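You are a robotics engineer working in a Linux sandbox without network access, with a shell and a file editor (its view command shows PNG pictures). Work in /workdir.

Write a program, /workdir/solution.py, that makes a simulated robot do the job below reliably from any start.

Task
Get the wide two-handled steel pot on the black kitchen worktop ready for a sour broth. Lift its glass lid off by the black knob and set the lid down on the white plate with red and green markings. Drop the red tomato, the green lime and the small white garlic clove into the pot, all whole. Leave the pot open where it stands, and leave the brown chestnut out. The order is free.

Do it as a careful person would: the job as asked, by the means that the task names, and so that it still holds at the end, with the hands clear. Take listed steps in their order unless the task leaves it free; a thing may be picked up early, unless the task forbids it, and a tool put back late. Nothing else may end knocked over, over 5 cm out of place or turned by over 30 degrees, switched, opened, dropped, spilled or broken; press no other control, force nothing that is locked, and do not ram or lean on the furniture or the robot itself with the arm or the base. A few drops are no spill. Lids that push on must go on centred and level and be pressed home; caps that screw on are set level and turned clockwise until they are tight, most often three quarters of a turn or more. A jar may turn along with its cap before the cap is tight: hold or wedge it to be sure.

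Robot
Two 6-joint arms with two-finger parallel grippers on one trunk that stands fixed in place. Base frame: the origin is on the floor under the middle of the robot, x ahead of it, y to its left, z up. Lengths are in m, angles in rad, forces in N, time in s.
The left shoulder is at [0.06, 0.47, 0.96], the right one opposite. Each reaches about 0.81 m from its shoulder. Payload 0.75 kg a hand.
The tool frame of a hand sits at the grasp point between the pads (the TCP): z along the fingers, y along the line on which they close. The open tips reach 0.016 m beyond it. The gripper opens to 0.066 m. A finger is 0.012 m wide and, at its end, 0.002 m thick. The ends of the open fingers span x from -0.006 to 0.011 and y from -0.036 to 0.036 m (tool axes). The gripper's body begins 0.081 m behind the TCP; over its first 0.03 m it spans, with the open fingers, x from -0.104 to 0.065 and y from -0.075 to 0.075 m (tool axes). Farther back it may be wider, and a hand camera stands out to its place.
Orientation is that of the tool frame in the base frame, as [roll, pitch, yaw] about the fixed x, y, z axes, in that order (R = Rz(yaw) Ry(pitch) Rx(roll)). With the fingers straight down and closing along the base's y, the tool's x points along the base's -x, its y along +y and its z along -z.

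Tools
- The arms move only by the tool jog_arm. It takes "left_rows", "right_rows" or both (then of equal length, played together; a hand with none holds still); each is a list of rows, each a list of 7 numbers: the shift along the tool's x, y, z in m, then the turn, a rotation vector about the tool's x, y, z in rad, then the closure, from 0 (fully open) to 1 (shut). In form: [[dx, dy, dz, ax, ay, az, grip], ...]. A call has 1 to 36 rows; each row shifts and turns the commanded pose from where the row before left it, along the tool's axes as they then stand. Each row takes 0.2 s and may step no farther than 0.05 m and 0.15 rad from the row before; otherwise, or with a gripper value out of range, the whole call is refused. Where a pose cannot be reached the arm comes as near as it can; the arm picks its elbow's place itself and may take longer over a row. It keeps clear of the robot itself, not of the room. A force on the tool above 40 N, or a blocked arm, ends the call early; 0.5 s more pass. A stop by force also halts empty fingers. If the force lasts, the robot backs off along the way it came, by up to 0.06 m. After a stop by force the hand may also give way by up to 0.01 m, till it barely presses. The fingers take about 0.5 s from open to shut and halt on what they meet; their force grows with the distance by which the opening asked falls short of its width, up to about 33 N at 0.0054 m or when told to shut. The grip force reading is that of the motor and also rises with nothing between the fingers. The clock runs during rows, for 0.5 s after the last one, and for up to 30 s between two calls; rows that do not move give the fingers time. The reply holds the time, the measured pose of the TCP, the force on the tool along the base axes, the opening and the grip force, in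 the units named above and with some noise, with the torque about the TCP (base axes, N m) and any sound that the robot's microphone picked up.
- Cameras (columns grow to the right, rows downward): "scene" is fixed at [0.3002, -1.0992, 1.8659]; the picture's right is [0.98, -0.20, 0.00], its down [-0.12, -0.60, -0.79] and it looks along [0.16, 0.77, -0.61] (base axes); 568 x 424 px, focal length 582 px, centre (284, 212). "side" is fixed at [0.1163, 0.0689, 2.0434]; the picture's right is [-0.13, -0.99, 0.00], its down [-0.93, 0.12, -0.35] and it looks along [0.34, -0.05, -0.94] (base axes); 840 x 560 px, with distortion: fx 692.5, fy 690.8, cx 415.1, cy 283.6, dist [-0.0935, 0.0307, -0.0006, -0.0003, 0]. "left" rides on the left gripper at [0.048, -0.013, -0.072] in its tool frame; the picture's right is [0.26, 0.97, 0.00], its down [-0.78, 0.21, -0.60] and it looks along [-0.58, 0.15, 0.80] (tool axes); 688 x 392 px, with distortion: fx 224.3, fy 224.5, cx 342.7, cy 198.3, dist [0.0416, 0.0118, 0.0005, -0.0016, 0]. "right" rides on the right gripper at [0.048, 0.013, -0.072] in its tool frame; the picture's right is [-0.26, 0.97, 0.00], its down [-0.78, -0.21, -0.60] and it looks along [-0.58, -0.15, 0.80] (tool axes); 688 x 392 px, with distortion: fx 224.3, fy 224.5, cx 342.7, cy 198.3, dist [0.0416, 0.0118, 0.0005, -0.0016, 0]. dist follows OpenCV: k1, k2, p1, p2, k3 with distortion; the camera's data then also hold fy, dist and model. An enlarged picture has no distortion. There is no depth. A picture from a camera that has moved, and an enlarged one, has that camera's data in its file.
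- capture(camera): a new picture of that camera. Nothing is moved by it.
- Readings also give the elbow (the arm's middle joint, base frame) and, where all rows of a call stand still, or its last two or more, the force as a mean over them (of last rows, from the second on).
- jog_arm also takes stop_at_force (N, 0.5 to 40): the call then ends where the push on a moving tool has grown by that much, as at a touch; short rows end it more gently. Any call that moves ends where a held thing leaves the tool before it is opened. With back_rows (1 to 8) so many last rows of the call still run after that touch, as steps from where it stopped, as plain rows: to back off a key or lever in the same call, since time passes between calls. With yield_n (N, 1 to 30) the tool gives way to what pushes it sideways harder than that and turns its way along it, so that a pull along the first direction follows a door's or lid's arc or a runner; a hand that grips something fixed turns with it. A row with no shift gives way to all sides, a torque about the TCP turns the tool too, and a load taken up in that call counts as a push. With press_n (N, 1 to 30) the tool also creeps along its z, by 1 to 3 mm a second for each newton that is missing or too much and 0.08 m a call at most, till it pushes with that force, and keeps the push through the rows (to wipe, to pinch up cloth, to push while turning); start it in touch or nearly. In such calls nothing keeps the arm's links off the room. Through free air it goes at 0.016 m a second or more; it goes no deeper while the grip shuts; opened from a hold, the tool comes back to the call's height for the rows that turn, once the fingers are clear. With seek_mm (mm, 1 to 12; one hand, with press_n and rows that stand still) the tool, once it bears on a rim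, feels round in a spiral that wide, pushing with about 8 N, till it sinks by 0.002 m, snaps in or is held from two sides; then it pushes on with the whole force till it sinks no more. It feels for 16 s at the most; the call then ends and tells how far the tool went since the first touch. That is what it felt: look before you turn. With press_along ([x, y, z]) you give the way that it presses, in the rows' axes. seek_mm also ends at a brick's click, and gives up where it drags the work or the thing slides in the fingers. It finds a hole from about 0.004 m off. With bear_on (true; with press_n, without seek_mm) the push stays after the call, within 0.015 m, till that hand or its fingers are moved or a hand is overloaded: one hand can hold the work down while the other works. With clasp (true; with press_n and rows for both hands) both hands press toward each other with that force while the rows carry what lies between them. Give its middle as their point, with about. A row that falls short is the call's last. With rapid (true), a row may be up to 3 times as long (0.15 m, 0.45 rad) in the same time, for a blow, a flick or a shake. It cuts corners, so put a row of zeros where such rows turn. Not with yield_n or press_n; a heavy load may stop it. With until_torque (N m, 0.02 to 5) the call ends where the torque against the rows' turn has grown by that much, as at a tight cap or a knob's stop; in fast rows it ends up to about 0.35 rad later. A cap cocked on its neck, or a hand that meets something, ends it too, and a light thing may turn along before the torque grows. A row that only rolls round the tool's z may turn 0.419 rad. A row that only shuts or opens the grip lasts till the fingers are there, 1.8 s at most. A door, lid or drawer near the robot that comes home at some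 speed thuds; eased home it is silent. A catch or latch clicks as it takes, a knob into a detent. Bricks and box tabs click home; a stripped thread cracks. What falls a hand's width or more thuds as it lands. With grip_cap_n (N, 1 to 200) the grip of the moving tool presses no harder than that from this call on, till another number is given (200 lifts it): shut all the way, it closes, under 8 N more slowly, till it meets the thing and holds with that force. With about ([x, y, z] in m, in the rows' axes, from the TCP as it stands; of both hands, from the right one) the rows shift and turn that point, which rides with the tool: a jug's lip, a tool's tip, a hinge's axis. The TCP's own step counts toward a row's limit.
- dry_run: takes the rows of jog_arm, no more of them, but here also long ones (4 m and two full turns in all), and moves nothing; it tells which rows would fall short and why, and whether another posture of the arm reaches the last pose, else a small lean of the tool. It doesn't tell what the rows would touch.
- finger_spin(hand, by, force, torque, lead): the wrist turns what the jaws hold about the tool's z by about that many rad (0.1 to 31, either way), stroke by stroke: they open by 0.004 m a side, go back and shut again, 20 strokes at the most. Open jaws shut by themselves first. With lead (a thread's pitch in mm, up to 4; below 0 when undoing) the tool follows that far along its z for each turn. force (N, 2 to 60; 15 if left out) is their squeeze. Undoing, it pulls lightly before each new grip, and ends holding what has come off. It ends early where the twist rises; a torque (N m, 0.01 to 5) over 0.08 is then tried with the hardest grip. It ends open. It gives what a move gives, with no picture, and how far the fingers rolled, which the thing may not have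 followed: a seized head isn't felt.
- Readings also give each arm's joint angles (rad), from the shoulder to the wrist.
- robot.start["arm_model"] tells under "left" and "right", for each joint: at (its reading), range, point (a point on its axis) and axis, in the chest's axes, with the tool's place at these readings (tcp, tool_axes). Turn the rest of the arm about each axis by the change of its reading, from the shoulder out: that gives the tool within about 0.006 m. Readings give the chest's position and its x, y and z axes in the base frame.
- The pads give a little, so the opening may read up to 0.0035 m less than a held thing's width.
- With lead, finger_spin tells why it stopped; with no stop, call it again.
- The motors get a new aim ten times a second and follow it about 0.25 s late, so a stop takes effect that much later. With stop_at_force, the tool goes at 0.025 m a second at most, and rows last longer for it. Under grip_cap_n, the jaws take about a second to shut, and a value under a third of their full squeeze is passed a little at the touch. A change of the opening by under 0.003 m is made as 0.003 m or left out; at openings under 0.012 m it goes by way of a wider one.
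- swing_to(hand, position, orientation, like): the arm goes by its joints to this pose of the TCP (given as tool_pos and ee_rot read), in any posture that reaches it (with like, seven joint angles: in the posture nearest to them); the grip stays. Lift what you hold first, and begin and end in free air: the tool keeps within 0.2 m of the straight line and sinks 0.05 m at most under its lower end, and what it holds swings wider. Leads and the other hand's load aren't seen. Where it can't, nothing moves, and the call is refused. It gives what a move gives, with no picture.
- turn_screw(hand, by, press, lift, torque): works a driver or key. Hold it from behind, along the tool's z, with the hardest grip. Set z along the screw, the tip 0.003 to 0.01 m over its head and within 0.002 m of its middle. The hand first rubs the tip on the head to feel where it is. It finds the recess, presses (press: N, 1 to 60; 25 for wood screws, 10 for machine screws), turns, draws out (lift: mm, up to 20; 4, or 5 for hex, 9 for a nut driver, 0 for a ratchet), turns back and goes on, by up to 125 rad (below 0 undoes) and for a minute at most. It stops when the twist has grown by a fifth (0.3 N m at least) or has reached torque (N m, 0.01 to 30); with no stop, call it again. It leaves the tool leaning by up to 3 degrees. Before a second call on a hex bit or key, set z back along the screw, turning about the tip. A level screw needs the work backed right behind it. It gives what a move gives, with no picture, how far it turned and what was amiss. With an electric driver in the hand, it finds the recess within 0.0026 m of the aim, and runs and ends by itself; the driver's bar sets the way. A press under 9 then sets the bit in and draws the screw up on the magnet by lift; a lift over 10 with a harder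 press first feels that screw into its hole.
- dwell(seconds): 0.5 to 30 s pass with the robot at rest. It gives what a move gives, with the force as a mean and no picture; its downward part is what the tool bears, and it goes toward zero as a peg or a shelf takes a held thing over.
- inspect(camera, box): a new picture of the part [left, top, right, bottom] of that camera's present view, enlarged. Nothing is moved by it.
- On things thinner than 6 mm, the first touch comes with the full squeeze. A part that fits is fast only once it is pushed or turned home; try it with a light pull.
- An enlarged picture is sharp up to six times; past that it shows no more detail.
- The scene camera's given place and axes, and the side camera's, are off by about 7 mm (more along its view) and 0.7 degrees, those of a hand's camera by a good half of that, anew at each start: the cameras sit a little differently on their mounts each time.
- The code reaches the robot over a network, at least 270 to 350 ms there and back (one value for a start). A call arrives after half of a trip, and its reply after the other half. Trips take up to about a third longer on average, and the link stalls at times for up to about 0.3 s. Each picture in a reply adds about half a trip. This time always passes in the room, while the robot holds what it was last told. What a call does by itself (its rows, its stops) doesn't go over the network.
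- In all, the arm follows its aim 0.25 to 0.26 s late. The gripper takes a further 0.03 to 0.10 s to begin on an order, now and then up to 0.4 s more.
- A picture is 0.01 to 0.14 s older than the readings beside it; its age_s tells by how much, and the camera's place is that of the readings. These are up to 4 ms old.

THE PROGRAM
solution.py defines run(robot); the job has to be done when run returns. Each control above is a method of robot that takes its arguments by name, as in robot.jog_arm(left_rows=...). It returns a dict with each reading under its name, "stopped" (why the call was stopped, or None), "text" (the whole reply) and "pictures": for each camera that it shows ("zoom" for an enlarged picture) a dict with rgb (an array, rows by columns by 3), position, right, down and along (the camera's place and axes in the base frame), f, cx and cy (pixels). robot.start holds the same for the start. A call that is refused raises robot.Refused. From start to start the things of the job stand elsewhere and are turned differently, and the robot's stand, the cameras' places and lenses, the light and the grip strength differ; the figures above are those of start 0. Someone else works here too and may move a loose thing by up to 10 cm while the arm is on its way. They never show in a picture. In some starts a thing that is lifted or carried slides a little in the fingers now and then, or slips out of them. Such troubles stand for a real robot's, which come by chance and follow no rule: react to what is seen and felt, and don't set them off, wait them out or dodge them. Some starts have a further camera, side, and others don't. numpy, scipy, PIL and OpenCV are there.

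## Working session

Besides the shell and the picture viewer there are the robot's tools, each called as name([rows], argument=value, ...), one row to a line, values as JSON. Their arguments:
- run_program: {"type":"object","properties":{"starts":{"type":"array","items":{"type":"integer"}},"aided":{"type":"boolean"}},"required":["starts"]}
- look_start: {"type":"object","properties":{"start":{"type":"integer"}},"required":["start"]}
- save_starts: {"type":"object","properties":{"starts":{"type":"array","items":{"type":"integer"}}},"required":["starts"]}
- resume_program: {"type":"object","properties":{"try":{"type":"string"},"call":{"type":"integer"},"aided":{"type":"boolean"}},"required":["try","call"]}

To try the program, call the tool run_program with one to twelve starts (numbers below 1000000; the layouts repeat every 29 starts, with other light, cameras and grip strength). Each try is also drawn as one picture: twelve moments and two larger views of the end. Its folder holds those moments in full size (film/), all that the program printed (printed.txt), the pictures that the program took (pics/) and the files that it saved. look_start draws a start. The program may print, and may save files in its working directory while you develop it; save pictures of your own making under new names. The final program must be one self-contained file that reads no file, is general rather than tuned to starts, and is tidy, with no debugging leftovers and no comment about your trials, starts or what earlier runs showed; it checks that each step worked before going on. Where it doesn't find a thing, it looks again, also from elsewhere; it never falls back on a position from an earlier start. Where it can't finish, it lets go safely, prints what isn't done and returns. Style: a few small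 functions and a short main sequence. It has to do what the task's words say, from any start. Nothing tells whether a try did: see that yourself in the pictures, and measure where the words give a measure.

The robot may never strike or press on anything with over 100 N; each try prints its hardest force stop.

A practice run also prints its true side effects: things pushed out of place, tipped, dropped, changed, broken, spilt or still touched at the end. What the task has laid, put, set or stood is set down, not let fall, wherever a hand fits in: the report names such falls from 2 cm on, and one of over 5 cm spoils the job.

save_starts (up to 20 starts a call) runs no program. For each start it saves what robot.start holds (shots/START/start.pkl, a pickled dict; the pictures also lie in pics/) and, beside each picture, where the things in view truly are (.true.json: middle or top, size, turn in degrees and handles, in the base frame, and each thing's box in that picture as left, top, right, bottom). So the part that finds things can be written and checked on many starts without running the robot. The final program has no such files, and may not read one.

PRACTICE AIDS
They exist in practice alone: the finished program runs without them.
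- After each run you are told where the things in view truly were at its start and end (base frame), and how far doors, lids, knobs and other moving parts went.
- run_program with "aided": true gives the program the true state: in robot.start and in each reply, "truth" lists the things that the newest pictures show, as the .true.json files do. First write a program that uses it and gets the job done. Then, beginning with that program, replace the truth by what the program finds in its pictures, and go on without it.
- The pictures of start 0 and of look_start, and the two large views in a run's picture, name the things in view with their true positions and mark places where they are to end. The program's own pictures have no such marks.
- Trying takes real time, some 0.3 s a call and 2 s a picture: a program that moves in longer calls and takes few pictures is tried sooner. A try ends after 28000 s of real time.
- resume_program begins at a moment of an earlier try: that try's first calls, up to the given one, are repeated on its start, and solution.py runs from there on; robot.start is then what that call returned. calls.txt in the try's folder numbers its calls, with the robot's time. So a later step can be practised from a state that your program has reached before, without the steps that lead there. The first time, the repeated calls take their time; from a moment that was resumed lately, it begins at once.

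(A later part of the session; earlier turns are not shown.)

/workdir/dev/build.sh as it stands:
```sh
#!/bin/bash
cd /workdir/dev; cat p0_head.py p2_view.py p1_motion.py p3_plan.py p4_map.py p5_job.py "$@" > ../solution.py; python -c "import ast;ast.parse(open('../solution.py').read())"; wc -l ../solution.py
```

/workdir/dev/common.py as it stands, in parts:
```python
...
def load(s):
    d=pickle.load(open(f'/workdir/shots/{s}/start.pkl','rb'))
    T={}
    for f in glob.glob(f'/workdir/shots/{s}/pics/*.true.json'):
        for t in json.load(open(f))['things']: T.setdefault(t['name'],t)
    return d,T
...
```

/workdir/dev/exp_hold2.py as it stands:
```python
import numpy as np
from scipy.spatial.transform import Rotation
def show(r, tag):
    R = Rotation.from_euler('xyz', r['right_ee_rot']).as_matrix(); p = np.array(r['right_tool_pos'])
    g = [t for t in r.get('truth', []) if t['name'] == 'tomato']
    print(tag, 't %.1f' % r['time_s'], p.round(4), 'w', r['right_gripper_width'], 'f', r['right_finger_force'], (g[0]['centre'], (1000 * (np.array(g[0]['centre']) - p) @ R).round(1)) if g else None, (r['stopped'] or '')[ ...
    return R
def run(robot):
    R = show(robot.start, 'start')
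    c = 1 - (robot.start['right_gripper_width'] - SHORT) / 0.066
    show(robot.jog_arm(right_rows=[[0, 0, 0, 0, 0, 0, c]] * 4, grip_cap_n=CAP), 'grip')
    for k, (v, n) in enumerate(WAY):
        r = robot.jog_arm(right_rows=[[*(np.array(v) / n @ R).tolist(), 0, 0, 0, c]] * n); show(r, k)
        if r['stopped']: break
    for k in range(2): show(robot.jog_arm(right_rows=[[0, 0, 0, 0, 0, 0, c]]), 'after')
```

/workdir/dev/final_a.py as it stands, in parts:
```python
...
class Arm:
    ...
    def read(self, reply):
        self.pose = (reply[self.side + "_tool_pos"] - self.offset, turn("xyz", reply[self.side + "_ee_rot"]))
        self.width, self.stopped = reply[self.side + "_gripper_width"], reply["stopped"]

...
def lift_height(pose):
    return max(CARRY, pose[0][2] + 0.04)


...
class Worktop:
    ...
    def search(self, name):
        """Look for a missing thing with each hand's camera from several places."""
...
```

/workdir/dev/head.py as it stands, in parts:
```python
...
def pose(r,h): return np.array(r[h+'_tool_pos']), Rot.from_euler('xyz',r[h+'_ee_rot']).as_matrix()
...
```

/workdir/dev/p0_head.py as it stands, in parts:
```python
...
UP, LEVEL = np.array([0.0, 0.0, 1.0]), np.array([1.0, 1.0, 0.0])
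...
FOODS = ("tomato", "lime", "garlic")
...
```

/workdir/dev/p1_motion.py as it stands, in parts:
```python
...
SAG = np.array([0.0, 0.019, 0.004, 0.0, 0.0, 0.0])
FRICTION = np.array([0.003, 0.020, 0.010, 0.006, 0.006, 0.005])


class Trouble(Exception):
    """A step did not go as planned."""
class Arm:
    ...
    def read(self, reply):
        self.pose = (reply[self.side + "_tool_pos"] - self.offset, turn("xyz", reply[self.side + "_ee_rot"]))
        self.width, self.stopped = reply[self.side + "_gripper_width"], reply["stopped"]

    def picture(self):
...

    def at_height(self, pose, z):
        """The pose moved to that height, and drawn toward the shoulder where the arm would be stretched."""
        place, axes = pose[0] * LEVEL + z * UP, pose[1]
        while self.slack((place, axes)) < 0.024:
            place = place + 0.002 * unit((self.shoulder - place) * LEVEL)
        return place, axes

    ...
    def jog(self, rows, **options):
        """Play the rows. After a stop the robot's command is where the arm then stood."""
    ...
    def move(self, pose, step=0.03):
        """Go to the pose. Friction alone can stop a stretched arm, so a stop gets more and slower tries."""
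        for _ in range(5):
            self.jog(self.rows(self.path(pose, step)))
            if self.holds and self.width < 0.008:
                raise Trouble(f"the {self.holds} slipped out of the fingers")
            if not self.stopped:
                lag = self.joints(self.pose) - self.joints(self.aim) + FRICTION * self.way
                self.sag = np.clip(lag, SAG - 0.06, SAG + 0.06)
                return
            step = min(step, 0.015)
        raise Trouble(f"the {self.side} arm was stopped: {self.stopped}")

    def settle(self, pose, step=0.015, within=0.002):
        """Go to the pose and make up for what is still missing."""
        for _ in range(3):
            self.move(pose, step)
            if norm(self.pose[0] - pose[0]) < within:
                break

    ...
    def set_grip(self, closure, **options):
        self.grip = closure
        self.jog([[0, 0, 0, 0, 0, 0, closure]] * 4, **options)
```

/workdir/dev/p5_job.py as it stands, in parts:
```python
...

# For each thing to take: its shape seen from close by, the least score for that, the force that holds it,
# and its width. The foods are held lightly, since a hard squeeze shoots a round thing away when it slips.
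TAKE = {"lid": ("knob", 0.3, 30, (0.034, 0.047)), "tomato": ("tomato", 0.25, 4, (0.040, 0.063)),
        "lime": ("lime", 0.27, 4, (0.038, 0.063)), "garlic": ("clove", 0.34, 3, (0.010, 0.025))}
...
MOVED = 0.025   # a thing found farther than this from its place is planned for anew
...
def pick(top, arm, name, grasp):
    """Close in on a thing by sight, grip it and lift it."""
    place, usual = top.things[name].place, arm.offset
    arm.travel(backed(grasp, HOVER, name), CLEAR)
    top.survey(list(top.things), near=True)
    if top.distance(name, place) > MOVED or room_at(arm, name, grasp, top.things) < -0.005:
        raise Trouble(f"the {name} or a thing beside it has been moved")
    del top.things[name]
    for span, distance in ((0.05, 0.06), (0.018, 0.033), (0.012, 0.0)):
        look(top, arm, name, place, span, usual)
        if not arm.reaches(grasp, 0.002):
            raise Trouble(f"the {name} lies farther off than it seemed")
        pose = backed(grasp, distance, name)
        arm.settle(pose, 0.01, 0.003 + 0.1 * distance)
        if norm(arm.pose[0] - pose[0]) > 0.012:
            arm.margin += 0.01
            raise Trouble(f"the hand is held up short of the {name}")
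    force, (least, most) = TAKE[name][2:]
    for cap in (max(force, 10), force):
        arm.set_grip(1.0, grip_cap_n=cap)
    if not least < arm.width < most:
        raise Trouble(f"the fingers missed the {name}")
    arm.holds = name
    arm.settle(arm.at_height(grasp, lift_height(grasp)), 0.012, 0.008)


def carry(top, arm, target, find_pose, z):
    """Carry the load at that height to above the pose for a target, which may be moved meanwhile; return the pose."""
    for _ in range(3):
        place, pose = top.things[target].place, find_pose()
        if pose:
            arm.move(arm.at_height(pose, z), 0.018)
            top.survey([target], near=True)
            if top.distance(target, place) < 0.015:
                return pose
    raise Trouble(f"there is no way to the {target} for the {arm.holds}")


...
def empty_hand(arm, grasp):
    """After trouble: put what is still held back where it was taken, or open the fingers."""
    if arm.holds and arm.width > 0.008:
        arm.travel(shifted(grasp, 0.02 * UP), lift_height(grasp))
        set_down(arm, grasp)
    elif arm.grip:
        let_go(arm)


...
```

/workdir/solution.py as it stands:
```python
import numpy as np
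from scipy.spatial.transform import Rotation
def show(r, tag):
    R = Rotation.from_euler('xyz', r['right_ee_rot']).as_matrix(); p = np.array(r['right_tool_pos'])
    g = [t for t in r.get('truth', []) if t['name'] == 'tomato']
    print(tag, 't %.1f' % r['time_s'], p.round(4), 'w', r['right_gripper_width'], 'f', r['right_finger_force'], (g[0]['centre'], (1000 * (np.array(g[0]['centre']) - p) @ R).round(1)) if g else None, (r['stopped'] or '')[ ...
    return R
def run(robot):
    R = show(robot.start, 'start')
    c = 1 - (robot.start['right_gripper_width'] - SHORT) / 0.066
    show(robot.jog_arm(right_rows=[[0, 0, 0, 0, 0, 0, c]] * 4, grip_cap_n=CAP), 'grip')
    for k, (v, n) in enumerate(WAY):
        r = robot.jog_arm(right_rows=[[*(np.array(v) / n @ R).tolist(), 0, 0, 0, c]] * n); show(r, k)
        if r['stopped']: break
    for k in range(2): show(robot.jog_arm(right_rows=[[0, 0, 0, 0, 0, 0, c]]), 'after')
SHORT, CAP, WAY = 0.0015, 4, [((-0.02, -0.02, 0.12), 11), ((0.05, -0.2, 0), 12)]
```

```bash
cd /workdir/dev; (cat exp_hold2.py; echo "SHORT, CAP, WAY = 0.004, 4, [((-0.02, -0.02, 0.12), 11), ((0.05, -0.2, 0), 12)]") > ../solution.py
cat > t_width.py <<'E'
import re,glob,sys,numpy as np
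from collections import defaultdict
rows=defaultdict(list)
for f in sorted(sum([glob.glob(f'/workdir/runs/{p}_*/notes.txt') for p in sys.argv[1:]],[])):
    L=open(f).read().split('\n'); ws=None
    for l in L+['STEP x x']:
        m=re.search(r'STEP (\w+) (\w+)',l); g=re.search(r'GRIP \w+ ([\d.]+) w ([\d.]+)',l); w=re.search(r'  move .* w ([\d.]+)$',l)
        if m or (g and g.group(1)=='0.0'):
            if ws and len(ws)>1: rows[name].append((round(1000*(min(ws[1:])-ws[0]),1),round(1000*(max(ws[1:])-ws[0]),1),f.split('/')[-2]))
            ws=None
            if m: name=m.group(2)
        elif g: ws=[float(g.group(2))]
        elif w and ws: ws.append(float(w.group(1)))
for k,v in rows.items(): print(k,len(v),'median',np.median([a[0] for a in v]),sorted(v)[:9])
E
python3 t_width.py 016 017 018 019 022 023 025 031
```

```text
lid 37 median 0.0 [(-1.7, 0.0, '022_start25'), (-1.6, 0.0, '031_start10026'), (-1.4, 0.0, '022_start14'), (-1.2, 0.0, '022_start4'), (-0.7, 0.0, '025_start10005'), (-0.6, 0.0, '031_start10023'), (-0.5, 0.0, '019_start53'), (-0.4, 0.0, '019_start111'), (-0.4, 0.0, '019_start900009')]
lime 51 median 0.0 [(-1.5, 0.0, '022_start46'), (-1.1, 0.0, '019_start111'), (-1.0, 0.0, '019_start234567'), (-1.0, 0.0, '022_start37'), (-0.7, 0.0, '022_start53'), (-0.6, -0.6, '025_start10005'), (-0.4, 0.0, '019_start45'), (-0.4, 0.0, '019_start555'), (-0.4, 0.0, '022_start0')]
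tomato 51 median 0.0 [(-0.5, 0.0, '019_start53'), (-0.4, -0.4, '019_start900009'), (-0.4, -0.4, '023_start0'), (-0.4, -0.4, '025_start10005'), (-0.3, 0.0, '019_start111'), (-0.3, 0.0, '019_start45'), (-0.3, 0.0, '022_start37'), (-0.3, 0.0, '022_start4'), (-0.3, 0.0, '031_start10023')]
garlic 56 median 0.0 [(-0.3, -0.3, '022_start23'), (-0.3, 0.0, '022_start14'), (-0.3, 0.0, '031_start10023'), (-0.2, 0.0, '031_start10027'), (0.0, 0.0, '019_start111'), (0.0, 0.0, '019_start222'), (0.0, 0.0, '019_start234567'), (0.0, 0.0, '019_start234567'), (0.0, 0.0, '019_start24')]
```

resume_program(try="runs/024_start10011", call=66, aided=true)

```text
start 10011: the program ran to its end; ended at 183 s after 4 calls; force stops 0; side effects: tomato on the floor; picture: runs/033_start10011/film.png
truly, at the start (base frame, m): steel pot lid middle [0.585, -0.148, 1.028], turned -90.0 degrees; breakfast plate middle [0.59, -0.358, 0.931], turned -90.0 degrees; tomato middle [0.581, 0.057, 0.944], turned -101.0 degrees; steel pot middle [0.585, -0.148, 0.962], turned 0.0 degrees; lime middle [0.535, 0.209, 0.943], turned 147.0 degrees; garlic clove middle [0.498, 0.347, 0.931], turned -134.0 degrees; dishwasher program dial middle [0.5, 0.459, 0.812], turned to 0.0 degrees (shut 0.0, open 240.0); dishwasher power button middle [0.509, 0.522, 0.806], slid to -0.0 (shut 0.0, open 0.002)
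truly, at the end (base frame, m): steel pot lid middle [0.592, -0.361, 0.966], turned -90.0 degrees; breakfast plate middle [0.59, -0.358, 0.931], turned -90.0 degrees; tomato middle [-0.277, -0.38, 0.028], turned 132.0 degrees; steel pot middle [0.585, -0.148, 0.962], turned 0.0 degrees; lime middle [0.535, 0.209, 0.943], turned 147.0 degrees; garlic clove middle [0.498, 0.347, 0.931], turned -134.0 degrees; chestnut middle [0.698, 0.133, 0.929], turned -90.0 degrees; dishwasher start button middle [0.509, 0.177, 0.806], slid to -0.0 (shut 0.0, open 0.002); kitchen top drawer middle [0.722, -0.12, 0.764], slid to 0.0 (shut 0.0, open 0.41); dishwasher program dial middle [0.5, 0.459, 0.812], turned to 0.0 degrees (shut 0.0, open 240.0); dishwasher power button middle [0.509, 0.522, 0.806], slid to -0.0 (shut 0.0, open 0.002)
truly, parts that move: dishwasher program dial turns from 0 (shut) to 240 (open) degrees: 0 at the start, 0 to 0 on the way, 0 at the end; dishwasher power button slides from 0 (shut) to 2 (open) mm: -0 at the start, -0 to -0 on the way, -0 at the end; dishwasher start button slides from 0 (shut) to 2 (open) mm: -0 at the start, -0 to -0 on the way, -0 at the end; kitchen top drawer slides from 0 (shut) to 410 (open) mm: 0 at the start, 0 to 0 on the way, 0 at the end; kettle switch turns from 0 (shut) to 14 (open) degrees: 0 at the start, 0 to 0 on the way, 0 at the end
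start t 174.3 [0.5428 0.0658 0.9504] w 0.0532 f 5.1 ([0.545, 0.061, 0.945], array([ 5.1, -5.2,  2.2])) 
grip t 176.7 [0.543  0.0656 0.9505] w 0.0532 f 5.4 ([0.545, 0.061, 0.945], array([ 5.2, -4.9,  2.3])) 
0 t 180.5 [0.5268 0.0471 1.039 ] w 0.0507 f 0.2 ([-0.104, -0.267, 0.041], array([1213.8,  130. ,   47.5])) stopped in row 11 (right hand): the held thing left the tool; the comm
after t 181.6 [0.5267 0.0471 1.0388] w 0.0507 f 0.0 ([-0.277, -0.383, 0.029], array([1348.8,  138.8, -109.9])) 
after t 182.6 [0.5267 0.047  1.0386] w 0.0507 f 0.1 ([-0.277, -0.38, 0.028], array([1348.4,  141.4, -106.6]))
```

```bash
cd /workdir/dev; cat > t_width2.py <<'E'
import pickle,glob,sys,numpy as np
for f in sorted(sum([glob.glob(f'/workdir/runs/{p}_*/log.pkl') for p in sys.argv[1:]],[])):
    L=pickle.load(open(f,'rb')); seq=None
    for e in L:
        st=e.get('stack',[])
        if e['call']!='jog_arm': continue
        if 'set_grip' in st and 'pick' in st:
            side=max(('left','right'),key=lambda s:e[s+'_finger_force']); cap=e['args'].get('grip_cap_n')
            if cap==10: seq=[]; 
            elif cap==30: seq=None
        if seq is None: continue
        if 'let_go' in st:
            w=np.array([s[0] for s in seq[1:]]); F=np.array([s[1] for s in seq[1:]])
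            if w.max()-w.min()>0.55 or F.min()<1.8: print(f.split('/')[-2],' '.join('%s%.1f/%.1f'%(s[2],s[0],s[1]) for s in seq))
            seq=None; continue
        seq.append((1000*e[side+'_gripper_width'],e[side+'_finger_force'],'G' if 'set_grip' in st else 'L' if 'pick' in st else 'C' if 'carry' in st else 'd'))
E
python3 t_width2.py 019 022 023 025 031
```

```text
019_start111 G41.5/8.9 G42.2/5.0 L42.2/5.3 d42.2/5.4 d42.2/5.3 d41.5/2.7 d41.1/2.8
019_start111 G16.7/8.8 G16.7/4.3 L16.7/4.4 d16.7/4.7 d16.7/4.5 d17.3/3.3
019_start234567 G43.9/8.4 G44.2/4.7 L44.2/4.2 d44.2/4.4 d44.2/4.4 d44.2/4.6 d43.2/1.3
019_start555 G0.0/1.2 G0.0/0.5
022_start14 G16.5/9.0 G16.8/4.3 L17.1/1.7 L17.1/2.1 C17.1/2.2 d17.1/2.1
022_start23 G16.7/7.4 G17.0/4.3 L16.7/3.7 C16.7/4.3 G65.7/0.1 G0.0/12.1
022_start37 G44.6/8.7 G45.3/4.9 L45.3/4.8 d44.6/3.0 d44.6/2.7 d44.3/2.9
022_start46 G43.2/7.8 G43.8/4.7 L43.8/4.8 d43.8/4.4 d43.8/4.4 d42.3/2.3
022_start53 G42.9/9.4 G43.6/5.5 L43.6/5.4 d43.6/5.8 d43.6/5.8 d42.9/3.8
023_start23 G16.1/8.4 G16.4/4.0 L16.4/4.7 C16.4/3.8 G66.0/0.0 G0.0/0.0
023_start36 G16.3/9.4 G16.6/4.7 L16.6/3.9 C16.6/4.5 G66.0/0.1 G0.0/0.0
023_start49 G16.6/8.7 G16.8/2.5 L16.8/2.7 C16.8/3.3 G65.5/0.1 G0.0/7.2
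025_start10005 G46.7/8.4 G47.3/4.6 L46.7/4.8 C46.7/4.5 d46.7/4.0
031_start10027 G53.5/9.1 G54.2/5.9 L54.2/5.8 L54.2/6.3 L54.8/4.9 L54.8/5.2 d54.8/4.4 d54.5/5.0 d54.8/4.1
```

```bash
cd /workdir/dev; cat > ../solution.py <<'E'
def run(robot):
    def go(side, c, **k):
        r = robot.jog_arm(**{side + '_rows': [[0, 0, 0, 0, 0, 0, c]] * 4}, **k)
        return '%.1f>%.1f/%.1f' % (66 * (1 - c), 1000 * r[side + '_gripper_width'], r[side + '_finger_force'])
    print('empty cap4', *[go('left', 1 - w / 66, grip_cap_n=4) for w in (58, 52, 51, 50, 49, 44, 38, 30, 22, 16, 15, 14, 22, 30, 44, 52)])
    for short in (0, 0.5, 1, 1.5, 2, 2.5):
        a = go('right', 1, grip_cap_n=10), go('right', 1, grip_cap_n=4)
        w = float(a[1].split('>')[1].split('/')[0])
        print('short', short, *a, go('right', 1 - (w - short) / 66), go('right', 1 - (w - short) / 66, grip_cap_n=30))
E
```

```text
(no output)
```

resume_program(try="runs/024_start10011", call=66)

```text
start 10011: the program ran to its end; ended at 247 s after 40 calls; force stops 0; side effects: tomato is still touched; picture: runs/034_start10011/film.png
truly, at the start (base frame, m): steel pot lid middle [0.585, -0.148, 1.028], turned -90.0 degrees; breakfast plate middle [0.59, -0.358, 0.931], turned -90.0 degrees; tomato middle [0.581, 0.057, 0.944], turned -101.0 degrees; steel pot middle [0.585, -0.148, 0.962], turned 0.0 degrees; lime middle [0.535, 0.209, 0.943], turned 147.0 degrees; garlic clove middle [0.498, 0.347, 0.931], turned -134.0 degrees; dishwasher program dial middle [0.5, 0.459, 0.812], turned to 0.0 degrees (shut 0.0, open 240.0); dishwasher power button middle [0.509, 0.522, 0.806], slid to -0.0 (shut 0.0, open 0.002)
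truly, at the end (base frame, m): steel pot lid middle [0.592, -0.361, 0.966], turned -90.0 degrees; breakfast plate middle [0.59, -0.358, 0.931], turned -90.0 degrees; tomato middle [0.547, 0.061, 0.945], turned -102.0 degrees; steel pot middle [0.585, -0.148, 0.962], turned 0.0 degrees; lime middle [0.535, 0.209, 0.943], turned 147.0 degrees; garlic clove middle [0.498, 0.347, 0.931], turned -134.0 degrees; chestnut middle [0.698, 0.133, 0.929], turned -90.0 degrees; dishwasher start button middle [0.509, 0.177, 0.806], slid to -0.0 (shut 0.0, open 0.002); kitchen top drawer middle [0.722, -0.12, 0.764], slid to 0.0 (shut 0.0, open 0.41); dishwasher program dial middle [0.5, 0.459, 0.812], turned to 0.0 degrees (shut 0.0, open 240.0); dishwasher power button middle [0.509, 0.522, 0.806], slid to -0.0 (shut 0.0, open 0.002); kettle switch middle [0.819, 0.39, 0.958], turned to 0.0 degrees (shut 0.0, open 14.0)
truly, parts that move: dishwasher program dial turns from 0 (shut) to 240 (open) degrees: 0 at the start, 0 to 0 on the way, 0 at the end; dishwasher power button slides from 0 (shut) to 2 (open) mm: -0 at the start, -0 to -0 on the way, -0 at the end; dishwasher start button slides from 0 (shut) to 2 (open) mm: -0 at the start, -0 to -0 on the way, -0 at the end; kitchen top drawer slides from 0 (shut) to 410 (open) mm: 0 at the start, 0 to 0 on the way, 0 at the end; kettle switch turns from 0 (shut) to 14 (open) degrees: 0 at the start, 0 to 0 on the way, 0 at the end
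empty cap4 58.0>57.1/0.0 52.0>53.0/0.0 51.0>52.0/0.0 50.0>51.2/0.0 49.0>50.2/0.0 44.0>43.2/0.0 38.0>39.1/0.0 30.0>29.1/0.1 22.0>22.1/0.1 16.0>15.1/0.1 15.0>15.1/0.1 14.0>15.1/0.1 22.0>22.1/0.1 30.0>30.1/0.0 44.0>44.0/0.1 52.0>52.0/0.0
short 0 0.0>52.4/7.8 0.0>53.0/5.3 53.0>55.4/3.7 53.0>53.4/1.8
short 0.5 0.0>50.8/8.0 0.0>51.7/5.8 51.2>48.6/21.0 51.2>51.0/1.4
short 1 0.0>49.6/8.0 0.0>50.3/5.3 49.3>50.3/5.4 49.3>50.3/5.4
short 1.5 0.0>49.6/8.2 0.0>50.3/5.4 48.8>50.3/5.9 48.8>50.0/7.0
short 2 0.0>49.6/8.3 0.0>50.3/5.5 48.3>50.3/5.9 48.3>49.5/8.5
short 2.5 0.0>49.5/8.5 0.0>50.3/5.2 47.8>50.3/5.3 47.8>49.3/9.2
```

```bash
cd /workdir/dev; mkdir -p old3; cp p*.py old3/; python3 - <<'E'
import re
def sub(f,a,b):
    s=open(f).read(); assert s.count(a)==1,(f,a,s.count(a)); open(f,'w').write(s.replace(a,b))
sub('p1_motion.py','''        self.width, self.stopped = reply[self.side + "_gripper_width"], reply["stopped"]
''','''        self.width, self.squeeze = reply[self.side + "_gripper_width"], reply[self.side + "_finger_force"]
        self.stopped = reply["stopped"]
''')
sub('p1_motion.py','''    def at_height(self, pose, z):
        """The pose moved to that height, and drawn toward the shoulder where the arm would be stretched."""
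        place, axes = pose[0] * LEVEL + z * UP, pose[1]
        while self.slack((place, axes)) < 0.024:
''','''    def at_height(self, pose, z, slack=np.inf):
        """The pose moved to that height, and drawn toward the shoulder where the arm would be stretched."""
        place, axes = pose[0] * LEVEL + z * UP, pose[1]
        while self.slack((place, axes)) < min(slack, 0.024):
''')
sub('p1_motion.py','''            if self.holds and self.width < 0.008:
                raise Trouble(f"the {self.holds} slipped out of the fingers")
            if not self.stopped:
''','''            stopped = self.stopped
            self.check_hold()
            if not stopped:
''')
sub('p1_motion.py','''was stopped: {self.stopped}")''','''was stopped: {stopped}")''')
sub('p1_motion.py','''        self.jog([[0, 0, 0, 0, 0, 0, closure]] * 4, **options)
''','''        self.jog([[0, 0, 0, 0, 0, 0, closure]] * 4, **options)

    def hold_lightly(self, force):
        """Ease the grip and keep the fingers where they are: fingers that follow a slipping thing shoot it away."""
        self.set_grip(1.0, grip_cap_n=force)
        self.set_grip(1 - (self.width - 0.0015) / OPENING)

    def check_hold(self):
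        """Where the fingers feel nothing, shut them to see whether they still hold their thing."""
        if self.holds and self.squeeze < 1:
            self.set_grip(1.0, grip_cap_n=10)
        if self.holds and self.width < 0.008:
            name, self.holds = self.holds, None
            raise Trouble(f"the {name} slipped out of the fingers")
''')
sub('p1_motion.py','''FRICTION = np.array([0.003, 0.020, 0.010, 0.006, 0.006, 0.005])
''','''FRICTION = np.array([0.003, 0.020, 0.010, 0.006, 0.006, 0.005])
OPENING = 0.066
''')
sub('p5_job.py','''# For each thing to take: its shape seen from close by, the least score for that, the force that holds it,
# and its width. The foods are held lightly, since a hard squeeze shoots a round thing away when it slips.
''','''# For each thing to take: its shape seen from close by, the least score for that, the force that holds it, its width.
''')
sub('p5_job.py','''    for cap in (max(force, 10), force):
        arm.set_grip(1.0, grip_cap_n=cap)
    if not least < arm.width < most:
        raise Trouble(f"the fingers missed the {name}")
    arm.holds = name
    arm.settle(arm.at_height(grasp, lift_height(grasp)), 0.012, 0.008)
''','''    arm.set_grip(1.0, grip_cap_n=max(force, 10))
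    if not least < arm.width < most:
        raise Trouble(f"the fingers missed the {name}")
    if name in FOODS:
        arm.hold_lightly(force)
    arm.holds = name
    slack = arm.slack(grasp) if name == "lid" else np.inf   # the lid goes straight up, so as not to drag the pot
    arm.settle(arm.at_height(grasp, lift_height(grasp), slack), 0.012, 0.008)
''')
sub('p5_job.py','''place) < 0.015:''','''place) < MOVED:''')
sub('p5_job.py','''    if arm.holds and arm.width > 0.008:
''','''    if arm.holds:
''')
E
./build.sh rec.py; awk 'length>120' p*.py; cat fault.py | head -50
```

```text
853 ../solution.py

def hook(R):
    import json, glob
    pot = np.array(R.truth['steel pot']['centre'][:2]); best = (9, 0)
    for s in range(29):
        for f in glob.glob('/workdir/shots/%d/pics/*side.true.json' % s):
            for t in json.load(open(f))['things']:
                if t['name'] == 'breakfast plate': best = min(best, (norm(np.array(t['centre']) - R.truth['breakfast plate']['centre']) + sum(norm(np.array(u['centre'][:2]) - pot) for u in json.load(open(f))['things'] if u['name'] == 'steel pot'), s))
    faults = list(FAULTS.get(best[1], [])); print('layout', best[1], faults)
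    move = Arm.move
    def move2(self, pose, *a, **k):
        hit = [f for f in faults if f[0] == self.holds]
        if hit and sys._getframe(1).f_code.co_name == 'carry':
            faults.remove(hit[0]); _, how, part = hit[0]
            if part: move(self, (self.pose[0] + part * (pose[0] - self.pose[0]), pose[1]), *a, **k)
            if how == 'abort': raise Trouble('made-up abort')
            self.set_grip(0.0); self.set_grip(1.0); raise Trouble('made-up loss')
        return move(self, pose, *a, **k)
    Arm.move = move2
```

run_program(starts=[10011,10023,10018,22,900009], aided=true)

```text
start 10011: the program ran to its end; ended at 333 s after 128 calls; force stops 0; side effects: none; picture: runs/035_start10011/film.png
truly, at the start (base frame, m): steel pot lid middle [0.585, -0.148, 1.028], turned -90.0 degrees; breakfast plate middle [0.59, -0.358, 0.931], turned -90.0 degrees; tomato middle [0.581, 0.057, 0.944], turned -101.0 degrees; steel pot middle [0.585, -0.148, 0.962], turned 0.0 degrees; lime middle [0.535, 0.209, 0.943], turned 147.0 degrees; garlic clove middle [0.498, 0.347, 0.931], turned -134.0 degrees; dishwasher program dial middle [0.5, 0.459, 0.812], turned to 0.0 degrees (shut 0.0, open 240.0); dishwasher power button middle [0.509, 0.522, 0.806], slid to -0.0 (shut 0.0, open 0.002)
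truly, at the end (base frame, m): steel pot lid middle [0.592, -0.359, 0.966], turned -90.0 degrees; breakfast plate middle [0.59, -0.358, 0.931], turned -90.0 degrees; tomato middle [0.572, -0.166, 0.948], turned -110.0 degrees; steel pot middle [0.585, -0.148, 0.962], turned 0.0 degrees; lime middle [0.575, -0.104, 0.947], turned 120.0 degrees; garlic clove middle [0.546, -0.079, 0.931], turned -26.0 degrees; dishwasher program dial middle [0.5, 0.459, 0.812], turned to 0.0 degrees (shut 0.0, open 240.0); dishwasher power button middle [0.509, 0.522, 0.806], slid to -0.0 (shut 0.0, open 0.002)
truly, parts that move: dishwasher program dial turns from 0 (shut) to 240 (open) degrees: 0 at the start, 0 to 0 on the way, 0 at the end; dishwasher power button slides from 0 (shut) to 2 (open) mm: -0 at the start, -0 to -0 on the way, -0 at the end; kitchen top drawer slides from 0 (shut) to 410 (open) mm: 0 at the start, 0 to 0 on the way, 0 at the end; dishwasher start button slides from 0 (shut) to 2 (open) mm: -0 at the start, -0 to -0 on the way, -0 at the end; kettle switch turns from 0 (shut) to 14 (open) degrees: 0 at the start, 0 to 0 on the way, 0 at the end
liR toL toR gaL liL calls 128 pictures 53 time 331.5 side

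start 10023: the program ran to its end; ended at 330 s after 128 calls; force stops 5, the hardest at 40 N; side effects: none; picture: runs/035_start10023/film.png
truly, at the start (base frame, m): steel pot lid middle [0.602, 0.041, 1.028], turned 96.0 degrees; breakfast plate middle [0.619, -0.28, 0.931], turned -154.0 degrees; tomato middle [0.525, 0.217, 0.944], turned 145.0 degrees; steel pot middle [0.602, 0.041, 0.962], turned -174.0 degrees; lime middle [0.62, 0.271, 0.943], turned 157.0 degrees; garlic clove middle [0.608, 0.372, 0.931], turned -28.0 degrees; dishwasher start button middle [0.509, 0.177, 0.806], slid to -0.0 (shut 0.0, open 0.002)
truly, at the end (base frame, m): steel pot lid middle [0.62, -0.279, 0.966], turned 95.0 degrees; breakfast plate middle [0.619, -0.28, 0.931], turned -154.0 degrees; tomato middle [0.627, 0.026, 0.951], turned 138.0 degrees; steel pot middle [0.599, 0.039, 0.962], turned -174.0 degrees; lime middle [0.566, 0.041, 0.947], turned 106.0 degrees; garlic clove middle [0.585, 0.079, 0.931], turned 147.0 degrees
truly, parts that move: dishwasher start button slides from 0 (shut) to 2 (open) mm: -0 at the start, -0 to -0 on the way, -0 at the end; kettle switch turns from 0 (shut) to 14 (open) degrees: 0 at the start, 0 to 0 on the way, 0 at the end; kitchen top drawer slides from 0 (shut) to 410 (open) mm: 0 at the start, 0 to 0 on the way, 0 at the end; gas hob front left knob turns from 0 (shut) to 160 (open) degrees: 0 at the start, 0 to 0 on the way, 0 at the end
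Trouble: the lid is not where it was seen
Trouble: the lid lies farther off than it seemed
[call 38 stopped: stopped in row 4 (right hand): the force on the tool passed its limit at 40 N (the reading]
[call 39 stopped: stopped in row 3 (right hand): the force on the tool passed its limit at 40 N (the reading]
[call 40 stopped: stopped in row 3 (right hand): the force on the tool passed its limit at 40 N (the reading]
[call 42 stopped: stopped in row 2 (right hand): the force on the tool passed its limit at 40 N (the reading]
[call 44 stopped: stopped in row 3 (right hand): the force on the tool passed its limit at 40 N (the reading]
liR liR liR toL liL gaL calls 128 pictures 56 time 329.1 side

start 10018: the program ran to its end; ended at 263 s after 104 calls; force stops 0; side effects: none; picture: runs/035_start10018/film.png
truly, at the start (base frame, m): steel pot lid middle [0.636, -0.075, 1.028], turned -80.0 degrees; breakfast plate middle [0.602, -0.31, 0.931], turned 1.0 degrees; tomato middle [0.608, 0.128, 0.944], turned -6.0 degrees; steel pot middle [0.636, -0.075, 0.962], turned 10.0 degrees; lime middle [0.577, 0.234, 0.943], turned 28.0 degrees; garlic clove middle [0.614, 0.413, 0.931], turned -138.0 degrees; dishwasher program dial middle [0.5, 0.459, 0.812], turned to 0.0 degrees (shut 0.0, open 240.0); dishwasher power button middle [0.509, 0.522, 0.806], slid to -0.0 (shut 0.0, open 0.002)
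truly, at the end (base frame, m): steel pot lid middle [0.604, -0.311, 0.966], turned -80.0 degrees; breakfast plate middle [0.602, -0.31, 0.931], turned 1.0 degrees; tomato middle [0.573, -0.072, 0.952], turned -112.0 degrees; steel pot middle [0.636, -0.075, 0.962], turned 10.0 degrees; lime middle [0.652, -0.029, 0.947], turned -6.0 degrees; garlic clove middle [0.648, -0.057, 0.934], turned -129.0 degrees; dishwasher program dial middle [0.5, 0.459, 0.812], turned to 0.0 degrees (shut 0.0, open 240.0)
truly, parts that move: dishwasher program dial turns from 0 (shut) to 240 (open) degrees: 0 at the start, 0 to 0 on the way, 0 at the end; dishwasher power button slides from 0 (shut) to 2 (open) mm: -0 at the start, -0 to -0 on the way, -0 at the end; kitchen top drawer slides from 0 (shut) to 410 (open) mm: 0 at the start, 0 to 0 on the way, 0 at the end; kettle switch turns from 0 (shut) to 14 (open) degrees: 0 at the start, 0 to 0 on the way, 0 at the end; gas hob front left knob turns from 0 (shut) to 160 (open) degrees: 0 at the start, 0 to 0 on the way, 0 at the end; gas hob back left knob turns from 0 (shut) to 160 (open) degrees: 0 at the start, 0 to 0 on the way, 0 at the end
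liR toL liL gaL calls 104 pictures 46 time 261.4 side

start 22: the program ran to its end; ended at 405 s after 139 calls; force stops 0; side effects: none; picture: runs/035_start22/film.png
truly, at the start (base frame, m): steel pot lid middle [0.585, -0.214, 1.028], turned -90.0 degrees; breakfast plate middle [0.605, -0.479, 0.931], turned -57.0 degrees; tomato middle [0.641, -0.039, 0.944], turned -97.0 degrees; steel pot middle [0.585, -0.214, 0.962], turned 0.0 degrees; lime middle [0.551, 0.033, 0.943], turned 141.0 degrees; garlic clove middle [0.62, 0.32, 0.931], turned -61.0 degrees; gas hob front left knob middle [0.605, 0.625, 0.94], turned to 0.0 degrees (shut 0.0, open 160.0)
truly, at the end (base frame, m): steel pot lid middle [0.604, -0.487, 0.966], turned -92.0 degrees; breakfast plate middle [0.605, -0.479, 0.931], turned -57.0 degrees; tomato middle [0.56, -0.253, 0.948], turned -75.0 degrees; steel pot middle [0.585, -0.214, 0.962], turned 0.0 degrees; lime middle [0.522, -0.193, 0.951], turned 17.0 degrees; garlic clove middle [0.532, -0.234, 0.931], turned 23.0 degrees; gas hob front left knob middle [0.605, 0.625, 0.94], turned to 0.0 degrees (shut 0.0, open 160.0); dishwasher power button middle [0.509, 0.321, 0.806], slid to -0.0 (shut 0.0, open 0.002); dishwasher program dial middle [0.5, 0.259, 0.812], turned to 0.0 degrees (shut 0.0, open 240.0); oven temperature dial middle [0.507, 0.68, 0.808], turned to 0.0 degrees (shut 0.0, open 260.0)
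truly, parts that move: gas hob front left knob turns from 0 (shut) to 160 (open) degrees: 0 at the start, 0 to 0 on the way, 0 at the end; dishwasher power button slides from 0 (shut) to 2 (open) mm: -0 at the start, -0 to -0 on the way, -0 at the end; dishwasher program dial turns from 0 (shut) to 240 (open) degrees: 0 at the start, 0 to 0 on the way, 0 at the end; oven temperature dial turns from 0 (shut) to 260 (open) degrees: 0 at the start, 0 to 0 on the way, 0 at the end; dishwasher start button slides from 0 (shut) to 2 (open) mm: -0 at the start, -0 to -0 on the way, -0 at the end; kitchen top drawer slides from 0 (shut) to 410 (open) mm: 0 at the start, 0 to 0 on the way, 0 at the end; kettle switch turns from 0 (shut) to 14 (open) degrees: 0 at the start, 0 to 0 on the way, 0 at the end; gas hob back left knob turns from 0 (shut) to 160 (open) degrees: 0 at the start, 0 to 0 on the way, 0 at the end
Trouble: the garlic is not where it was seen
liR liR gaL gaL gaR toR calls 139 pictures 60 time 403.2 side

start 900009: the program ran to its end; ended at 447 s after 166 calls; force stops 0; side effects: none; picture: runs/035_start900009/film.png
truly, at the start (base frame, m): steel pot lid middle [0.585, -0.073, 1.028], turned -90.0 degrees; breakfast plate middle [0.602, -0.298, 0.931], turned 1.0 degrees; tomato middle [0.663, 0.107, 0.944], turned 36.0 degrees; steel pot middle [0.585, -0.073, 0.962], turned 0.0 degrees; lime middle [0.562, 0.184, 0.943], turned -142.0 degrees; garlic clove middle [0.53, 0.334, 0.931], turned -165.0 degrees
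truly, at the end (base frame, m): steel pot lid middle [0.603, -0.294, 0.966], turned -90.0 degrees; breakfast plate middle [0.602, -0.298, 0.931], turned 1.0 degrees; tomato middle [0.601, -0.021, 0.95], turned 139.0 degrees; steel pot middle [0.586, -0.08, 0.962], turned 0.0 degrees; lime middle [0.579, -0.068, 0.947], turned 152.0 degrees; garlic clove middle [0.553, -0.095, 0.931], turned 120.0 degrees; dishwasher program dial middle [0.5, 0.459, 0.812], turned to 0.0 degrees (shut 0.0, open 240.0)
truly, parts that move: dishwasher program dial turns from 0 (shut) to 240 (open) degrees: 0 at the start, 0 to 0 on the way, 0 at the end; dishwasher power button slides from 0 (shut) to 2 (open) mm: -0 at the start, -0 to -0 on the way, -0 at the end; kitchen top drawer slides from 0 (shut) to 410 (open) mm: 0 at the start, 0 to 0 on the way, 0 at the end; kettle switch turns from 0 (shut) to 14 (open) degrees: 0 at the start, 0 to 0 on the way, 0 at the end; dishwasher start button slides from 0 (shut) to 2 (open) mm: -0 at the start, -0 to -0 on the way, -0 at the end
[call 70 stopped: stopped in row 10 (left hand): the held thing left the tool; the commanded pose is now the]
Trouble: the tomato slipped out of the fingers
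[call 91 stopped: stopped in row 16 (left hand): the held thing left the tool; the commanded pose is now the]
Trouble: the garlic slipped out of the fingers
[call 111 stopped: stopped in row 11 (left hand): the held thing left the tool; the commanded pose is now the]
Trouble: the garlic slipped out of the fingers
liR liL toL gaL gaL gaL toL calls 166 pictures 67 time 446.0 side
```

```bash
cd /workdir/dev; cat > t_holds.py <<'E'
import pickle,sys,numpy as np
from scipy.spatial.transform import Rotation
for run in sys.argv[1:]:
    L=pickle.load(open(f'/workdir/runs/{run}/log.pkl','rb')); on=False; print('==',run); truth={}
    for e in L:
        st=e.get('stack',[])
        for t in e.get('truth') or []: truth[t['name']]=np.array(t['centre'])
        if e.get('tag'): side,name=e['tag'][:2]
        if e['call']!='jog_arm': continue
        if 'set_grip' in st and 'pick' in st and not on: on=True; print(' --',side,name)
        if not on: continue
        R=Rotation.from_euler('xyz',e[side+'_ee_rot']).as_matrix(); p=np.array(e[side+'_tool_pos'])
        c=truth[{'garlic':'garlic clove','lid':'steel pot lid'}.get(name,name)]
        print('  %3d t%.1f'%(e['n'],e['time_s']),[s for s in st if s not in('jog','move','move2','grip2','call')][0][:8].ljust(8),p.round(3),'tilt %.0f'%np.degrees(np.arccos(-R[2,2])),'w %.1f f %.1f'%(1000*e[side+'_gripper_width'],e[side+'_finger_force']),(1000*(c-p)@R).round(),(e['stopped'] or '')[11:55], c.round(3) if e['stopped'] else '')
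        if 'let_go' in st: on=False
E
python3 t_holds.py 035_start900009 019_start900009
```

```text
== 035_start900009
 -- right lid
   19 t57.1 set_grip [ 0.584 -0.068  1.056] tilt 58 w 41.0 f 23.3 [24. -5. 13.]  
   20 t58.8 settle   [ 0.584 -0.067  1.089] tilt 57 w 41.0 f 23.1 [24. -5. 13.]  
   21 t59.9 settle   [ 0.582 -0.068  1.094] tilt 58 w 41.0 f 22.9 [25. -5. 14.]  
   22 t63.5 carry    [ 0.601 -0.296  1.102] tilt 59 w 41.0 f 23.0 [22. -2. 13.]  
   25 t67.5 settle   [ 0.603 -0.297  1.015] tilt 58 w 41.0 f 23.1 [22. -2. 13.]  
   26 t69.8 set_down [ 0.602 -0.292  0.99 ] tilt 58 w 41.0 f 22.8 [21. -3. 13.]  
   27 t71.7 set_grip [ 0.601 -0.291  0.989] tilt 58 w 65.9 f 0.0 [20. -3. 12.]  
 -- left lime
   43 t120.6 set_grip [0.562 0.173 0.944] tilt 32 w 41.7 f 8.5 [-4.  9.  3.]  
   44 t122.3 set_grip [0.562 0.173 0.944] tilt 32 w 42.1 f 5.8 [-4.  8.  4.]  
   45 t124.1 set_grip [0.562 0.173 0.944] tilt 32 w 42.1 f 5.6 [-4.  8.  3.]  
   46 t127.2 settle   [0.537 0.185 1.061] tilt 32 w 42.1 f 5.6 [-2.  8.  5.]  
   47 t131.7 carry    [ 0.561 -0.067  1.059] tilt 68 w 42.1 f 5.2 [13. 13.  3.]  
   50 t135.4 settle   [ 0.564 -0.067  1.038] tilt 68 w 42.1 f 5.0 [13. 13.  4.]  
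   51 t137.3 set_grip [ 0.565 -0.068  1.036] tilt 68 w 65.9 f 0.0 [78. 13. 45.]  
 -- left tomato
   67 t180.4 set_grip [0.66 0.1  0.96] tilt 50 w 51.9 f 8.8 [12. 10.  8.]  
   68 t182.1 set_grip [0.661 0.1   0.959] tilt 50 w 52.6 f 5.1 [12.  9.  8.]  
   69 t183.8 set_grip [0.661 0.1   0.959] tilt 50 w 52.6 f 5.4 [12. 10.  8.]  
   70 t187.1 settle   [0.642 0.112 1.063] tilt 50 w 53.0 f 0.0 [ 58. 100. 110.] row 10 (left hand): the held thing left the  [0.734 0.172 0.948]
   71 t190.9 set_grip [0.641 0.112 1.062] tilt 50 w 0.0 f 18.2 [ 54. 104. 113.]  
   72 t193.1 set_grip [0.641 0.112 1.062] tilt 50 w 65.9 f 0.0 [ 54. 104. 113.]  
 -- left garlic
   87 t238.8 set_grip [0.531 0.328 0.952] tilt 33 w 15.2 f 8.3 [13.  6. 16.]  
   88 t240.5 set_grip [0.531 0.327 0.952] tilt 33 w 16.0 f 3.8 [14.  6. 15.]  
   89 t242.3 set_grip [0.531 0.327 0.951] tilt 33 w 16.0 f 2.7 [14.  6. 15.]  
   90 t245.1 settle   [0.528 0.328 1.069] tilt 32 w 16.0 f 3.3 [14.  6. 16.]  
   91 t250.3 carry    [0.586 0.053 1.072] tilt 56 w 14.4 f 0.1 [139.  18.  51.] row 16 (left hand): the held thing left the  [0.571 0.09  0.928]
   92 t252.4 set_grip [0.586 0.053 1.072] tilt 56 w 0.0 f 9.5 [139.  18.  51.]  
   93 t254.5 set_grip [0.586 0.053 1.072] tilt 56 w 65.9 f 0.0 [139.  18.  51.]  
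 -- left garlic
  108 t303.3 set_grip [0.569 0.084 0.951] tilt 32 w 19.1 f 8.6 [12.  9. 21.]  
  109 t305.1 set_grip [0.569 0.084 0.951] tilt 32 w 19.5 f 3.4 [13.  9. 21.]  
  110 t306.9 set_grip [0.569 0.084 0.951] tilt 32 w 19.5 f 2.9 [13.  9. 21.]  
  111 t310.4 settle   [0.55  0.098 1.061] tilt 32 w 17.9 f 0.0 [ 62.  14. 118.] row 11 (left hand): the held thing left the  [0.565 0.103 0.928]
  112 t312.7 set_grip [0.55  0.098 1.061] tilt 32 w 0.0 f 12.3 [ 62.  14. 118.]  
  113 t314.8 set_grip [0.55  0.098 1.061] tilt 32 w 65.9 f 0.0 [ 62.  14. 118.]  
 -- left garlic
  128 t361.6 set_grip [0.557 0.09  0.948] tilt 32 w 21.8 f 8.3 [11. 11. 17.]  
  129 t363.3 set_grip [0.557 0.089 0.948] tilt 32 w 22.2 f 3.6 [11. 11. 17.]  
  130 t365.0 set_grip [0.557 0.089 0.948] tilt 32 w 22.2 f 3.9 [12. 11. 17.]  
  131 t368.1 settle   [0.547 0.097 1.069] tilt 32 w 22.2 f 3.3 [12. 11. 16.]  
  132 t371.6 carry    [ 0.531 -0.09   1.064] tilt 67 w 22.2 f 3.2 [17. 13. 19.]  
  135 t375.1 settle   [ 0.532 -0.09   1.038] tilt 68 w 22.2 f 3.8 [17. 13. 19.]  
  136 t377.0 set_grip [ 0.533 -0.089  1.036] tilt 67 w 65.9 f 0.1 [92. 23. 53.]  
 -- left tomato
  152 t420.3 set_grip [0.735 0.17  0.964] tilt 55 w 51.5 f 7.8 [12.  5. 10.]  
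  153 t422.5 set_grip [0.736 0.17  0.963] tilt 55 w 52.3 f 5.7 [12.  6. 10.]  
  154 t424.2 set_grip [0.736 0.17  0.963] tilt 55 w 52.3 f 5.2 [12.  6. 10.]  
  155 t427.4 settle   [0.695 0.189 1.069] tilt 54 w 52.3 f 5.2 [12.  5. 12.]  
  156 t432.0 carry    [ 0.574 -0.052  1.088] tilt 70 w 52.3 f 5.4 [15. 11. 10.]  
  159 t435.8 settle   [ 0.573 -0.049  1.038] tilt 66 w 52.3 f 5.5 [15. 11. 10.]  
  160 t436.9 settle   [ 0.574 -0.051  1.053] tilt 68 w 52.3 f 5.2 [15. 12. 11.]  
  161 t438.8 set_grip [ 0.574 -0.051  1.058] tilt 69 w 65.9 f 0.1 [102.  40.  37.]  
== 019_start900009
 -- right lid
   19 t35.6 set_grip [ 0.584 -0.068  1.056] tilt 58 w 41.0 f 23.3 [25. -4. 13.]  
   20 t37.4 set_grip [ 0.584 -0.068  1.056] tilt 58 w 41.0 f 22.9 [25. -5. 13.]  
   21 t39.1 settle   [ 0.583 -0.068  1.089] tilt 57 w 41.0 f 23.1 [25. -5. 14.]  
   22 t40.2 settle   [ 0.583 -0.069  1.094] tilt 57 w 41.0 f 23.0 [25. -5. 13.]  
   23 t43.8 carry    [ 0.601 -0.298  1.102] tilt 59 w 41.0 f 22.7 [22. -2. 14.]  
   26 t47.3 settle   [ 0.602 -0.294  1.016] tilt 58 w 41.0 f 22.6 [22. -3. 13.]  
   27 t49.7 set_down [ 0.602 -0.294  0.99 ] tilt 58 w 41.0 f 22.7 [21. -3. 13.]  
   28 t51.2 set_down [ 0.603 -0.293  0.99 ] tilt 59 w 40.6 f 21.5 [21. -3. 11.]  
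   29 t53.0 set_grip [ 0.601 -0.294  0.982] tilt 58 w 65.5 f 0.1 [13. -3.  9.]  
 -- left lime
   45 t86.1 set_grip [0.563 0.172 0.943] tilt 32 w 41.7 f 8.6 [-4.  8.  2.]  
   46 t87.8 set_grip [0.563 0.172 0.943] tilt 32 w 42.1 f 5.9 [-4.  8.  2.]  
   47 t90.9 settle   [0.536 0.184 1.06 ] tilt 32 w 42.1 f 5.4 [-2.  7.  3.]  
   48 t95.2 carry    [ 0.564 -0.066  1.057] tilt 67 w 42.1 f 5.9 [12. 14.  3.]  
   51 t98.0 settle   [ 0.564 -0.069  1.04 ] tilt 69 w 42.1 f 5.3 [12. 13.  3.]  
   52 t99.9 set_grip [ 0.565 -0.069  1.04 ] tilt 69 w 65.9 f 0.1 [82. 28. 44.]  
 -- left tomato
   70 t136.8 set_grip [0.658 0.096 0.961] tilt 50 w 51.9 f 8.2 [13.  9. 10.]  
   71 t138.5 set_grip [0.658 0.096 0.961] tilt 50 w 52.3 f 5.1 [13. 10.  9.]  
   72 t141.3 settle   [0.636 0.108 1.072] tilt 50 w 51.9 f 4.1 [15. 10.  7.]  
   73 t144.6 carry    [ 0.55  -0.058  1.086] tilt 63 w 51.9 f 3.9 [17. 13.  6.]  
   76 t148.0 settle   [ 0.55  -0.063  1.032] tilt 61 w 51.9 f 3.8 [16. 13.  5.]  
   77 t149.9 set_grip [ 0.549 -0.064  1.028] tilt 61 w 65.9 f 0.0 [ 62. -15.  48.]  
 -- left garlic
   93 t182.9 set_grip [0.53  0.329 0.95 ] tilt 33 w 16.0 f 8.5 [12.  5. 14.]  
   94 t184.6 set_grip [0.531 0.329 0.951] tilt 33 w 16.4 f 2.7 [12.  5. 15.]  
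   95 t187.5 settle   [0.527 0.333 1.069] tilt 32 w 16.4 f 3.0 [12.  4. 15.]  
   96 t193.0 carry    [ 0.582 -0.037  1.066] tilt 68 w 16.4 f 2.7 [19. 12. 16.]  
   99 t195.8 settle   [ 0.582 -0.034  1.036] tilt 67 w 16.4 f 2.2 [19. 12. 16.]  
  100 t198.0 set_grip [ 0.583 -0.033  1.035] tilt 67 w 65.9 f 0.1 [97. 47. 38.]  
```

```bash
cd /workdir/dev; cat > exp_ab.py <<'E'
import numpy as np
from scipy.spatial.transform import Rotation
def show(r, tag):
    R = Rotation.from_euler('xyz', r['left_ee_rot']).as_matrix(); p = np.array(r['left_tool_pos'])
    g = sorted(r.get('truth', []), key=lambda t: t['name'] != NAME)[:1]
    print(tag, 't %.1f' % r['time_s'], p.round(3), 'w', r['left_gripper_width'], 'f', r['left_finger_force'], (g[0]['name'], g[0]['centre'], (1000 * (np.array(g[0]['centre']) - p) @ R).round(1)) if g else None, (r['stopped'] or '')[:70])
    return R
def run(robot):
    R = show(robot.start, 'start')
    show(robot.jog_arm(left_rows=[[0, 0, 0, 0, 0, 0, 1]] * 4), 'grip')
    for k, (v, n) in enumerate(WAY):
        r = robot.jog_arm(left_rows=[[*(np.array(v) / n @ R).tolist(), 0, 0, 0, 1]] * n); show(r, k)
        if r['stopped']: break
    show(robot.jog_arm(left_rows=[[0, 0, 0, 0, 0, 0, 1]] * 4), 'after')
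E
(cat exp_ab.py; echo "NAME, WAY = 'tomato', [((-0.022, 0.014, 0.13), 11), ((-0.05, -0.1, 0), 10)]") > ../solution.py
```

```text
(no output)
```

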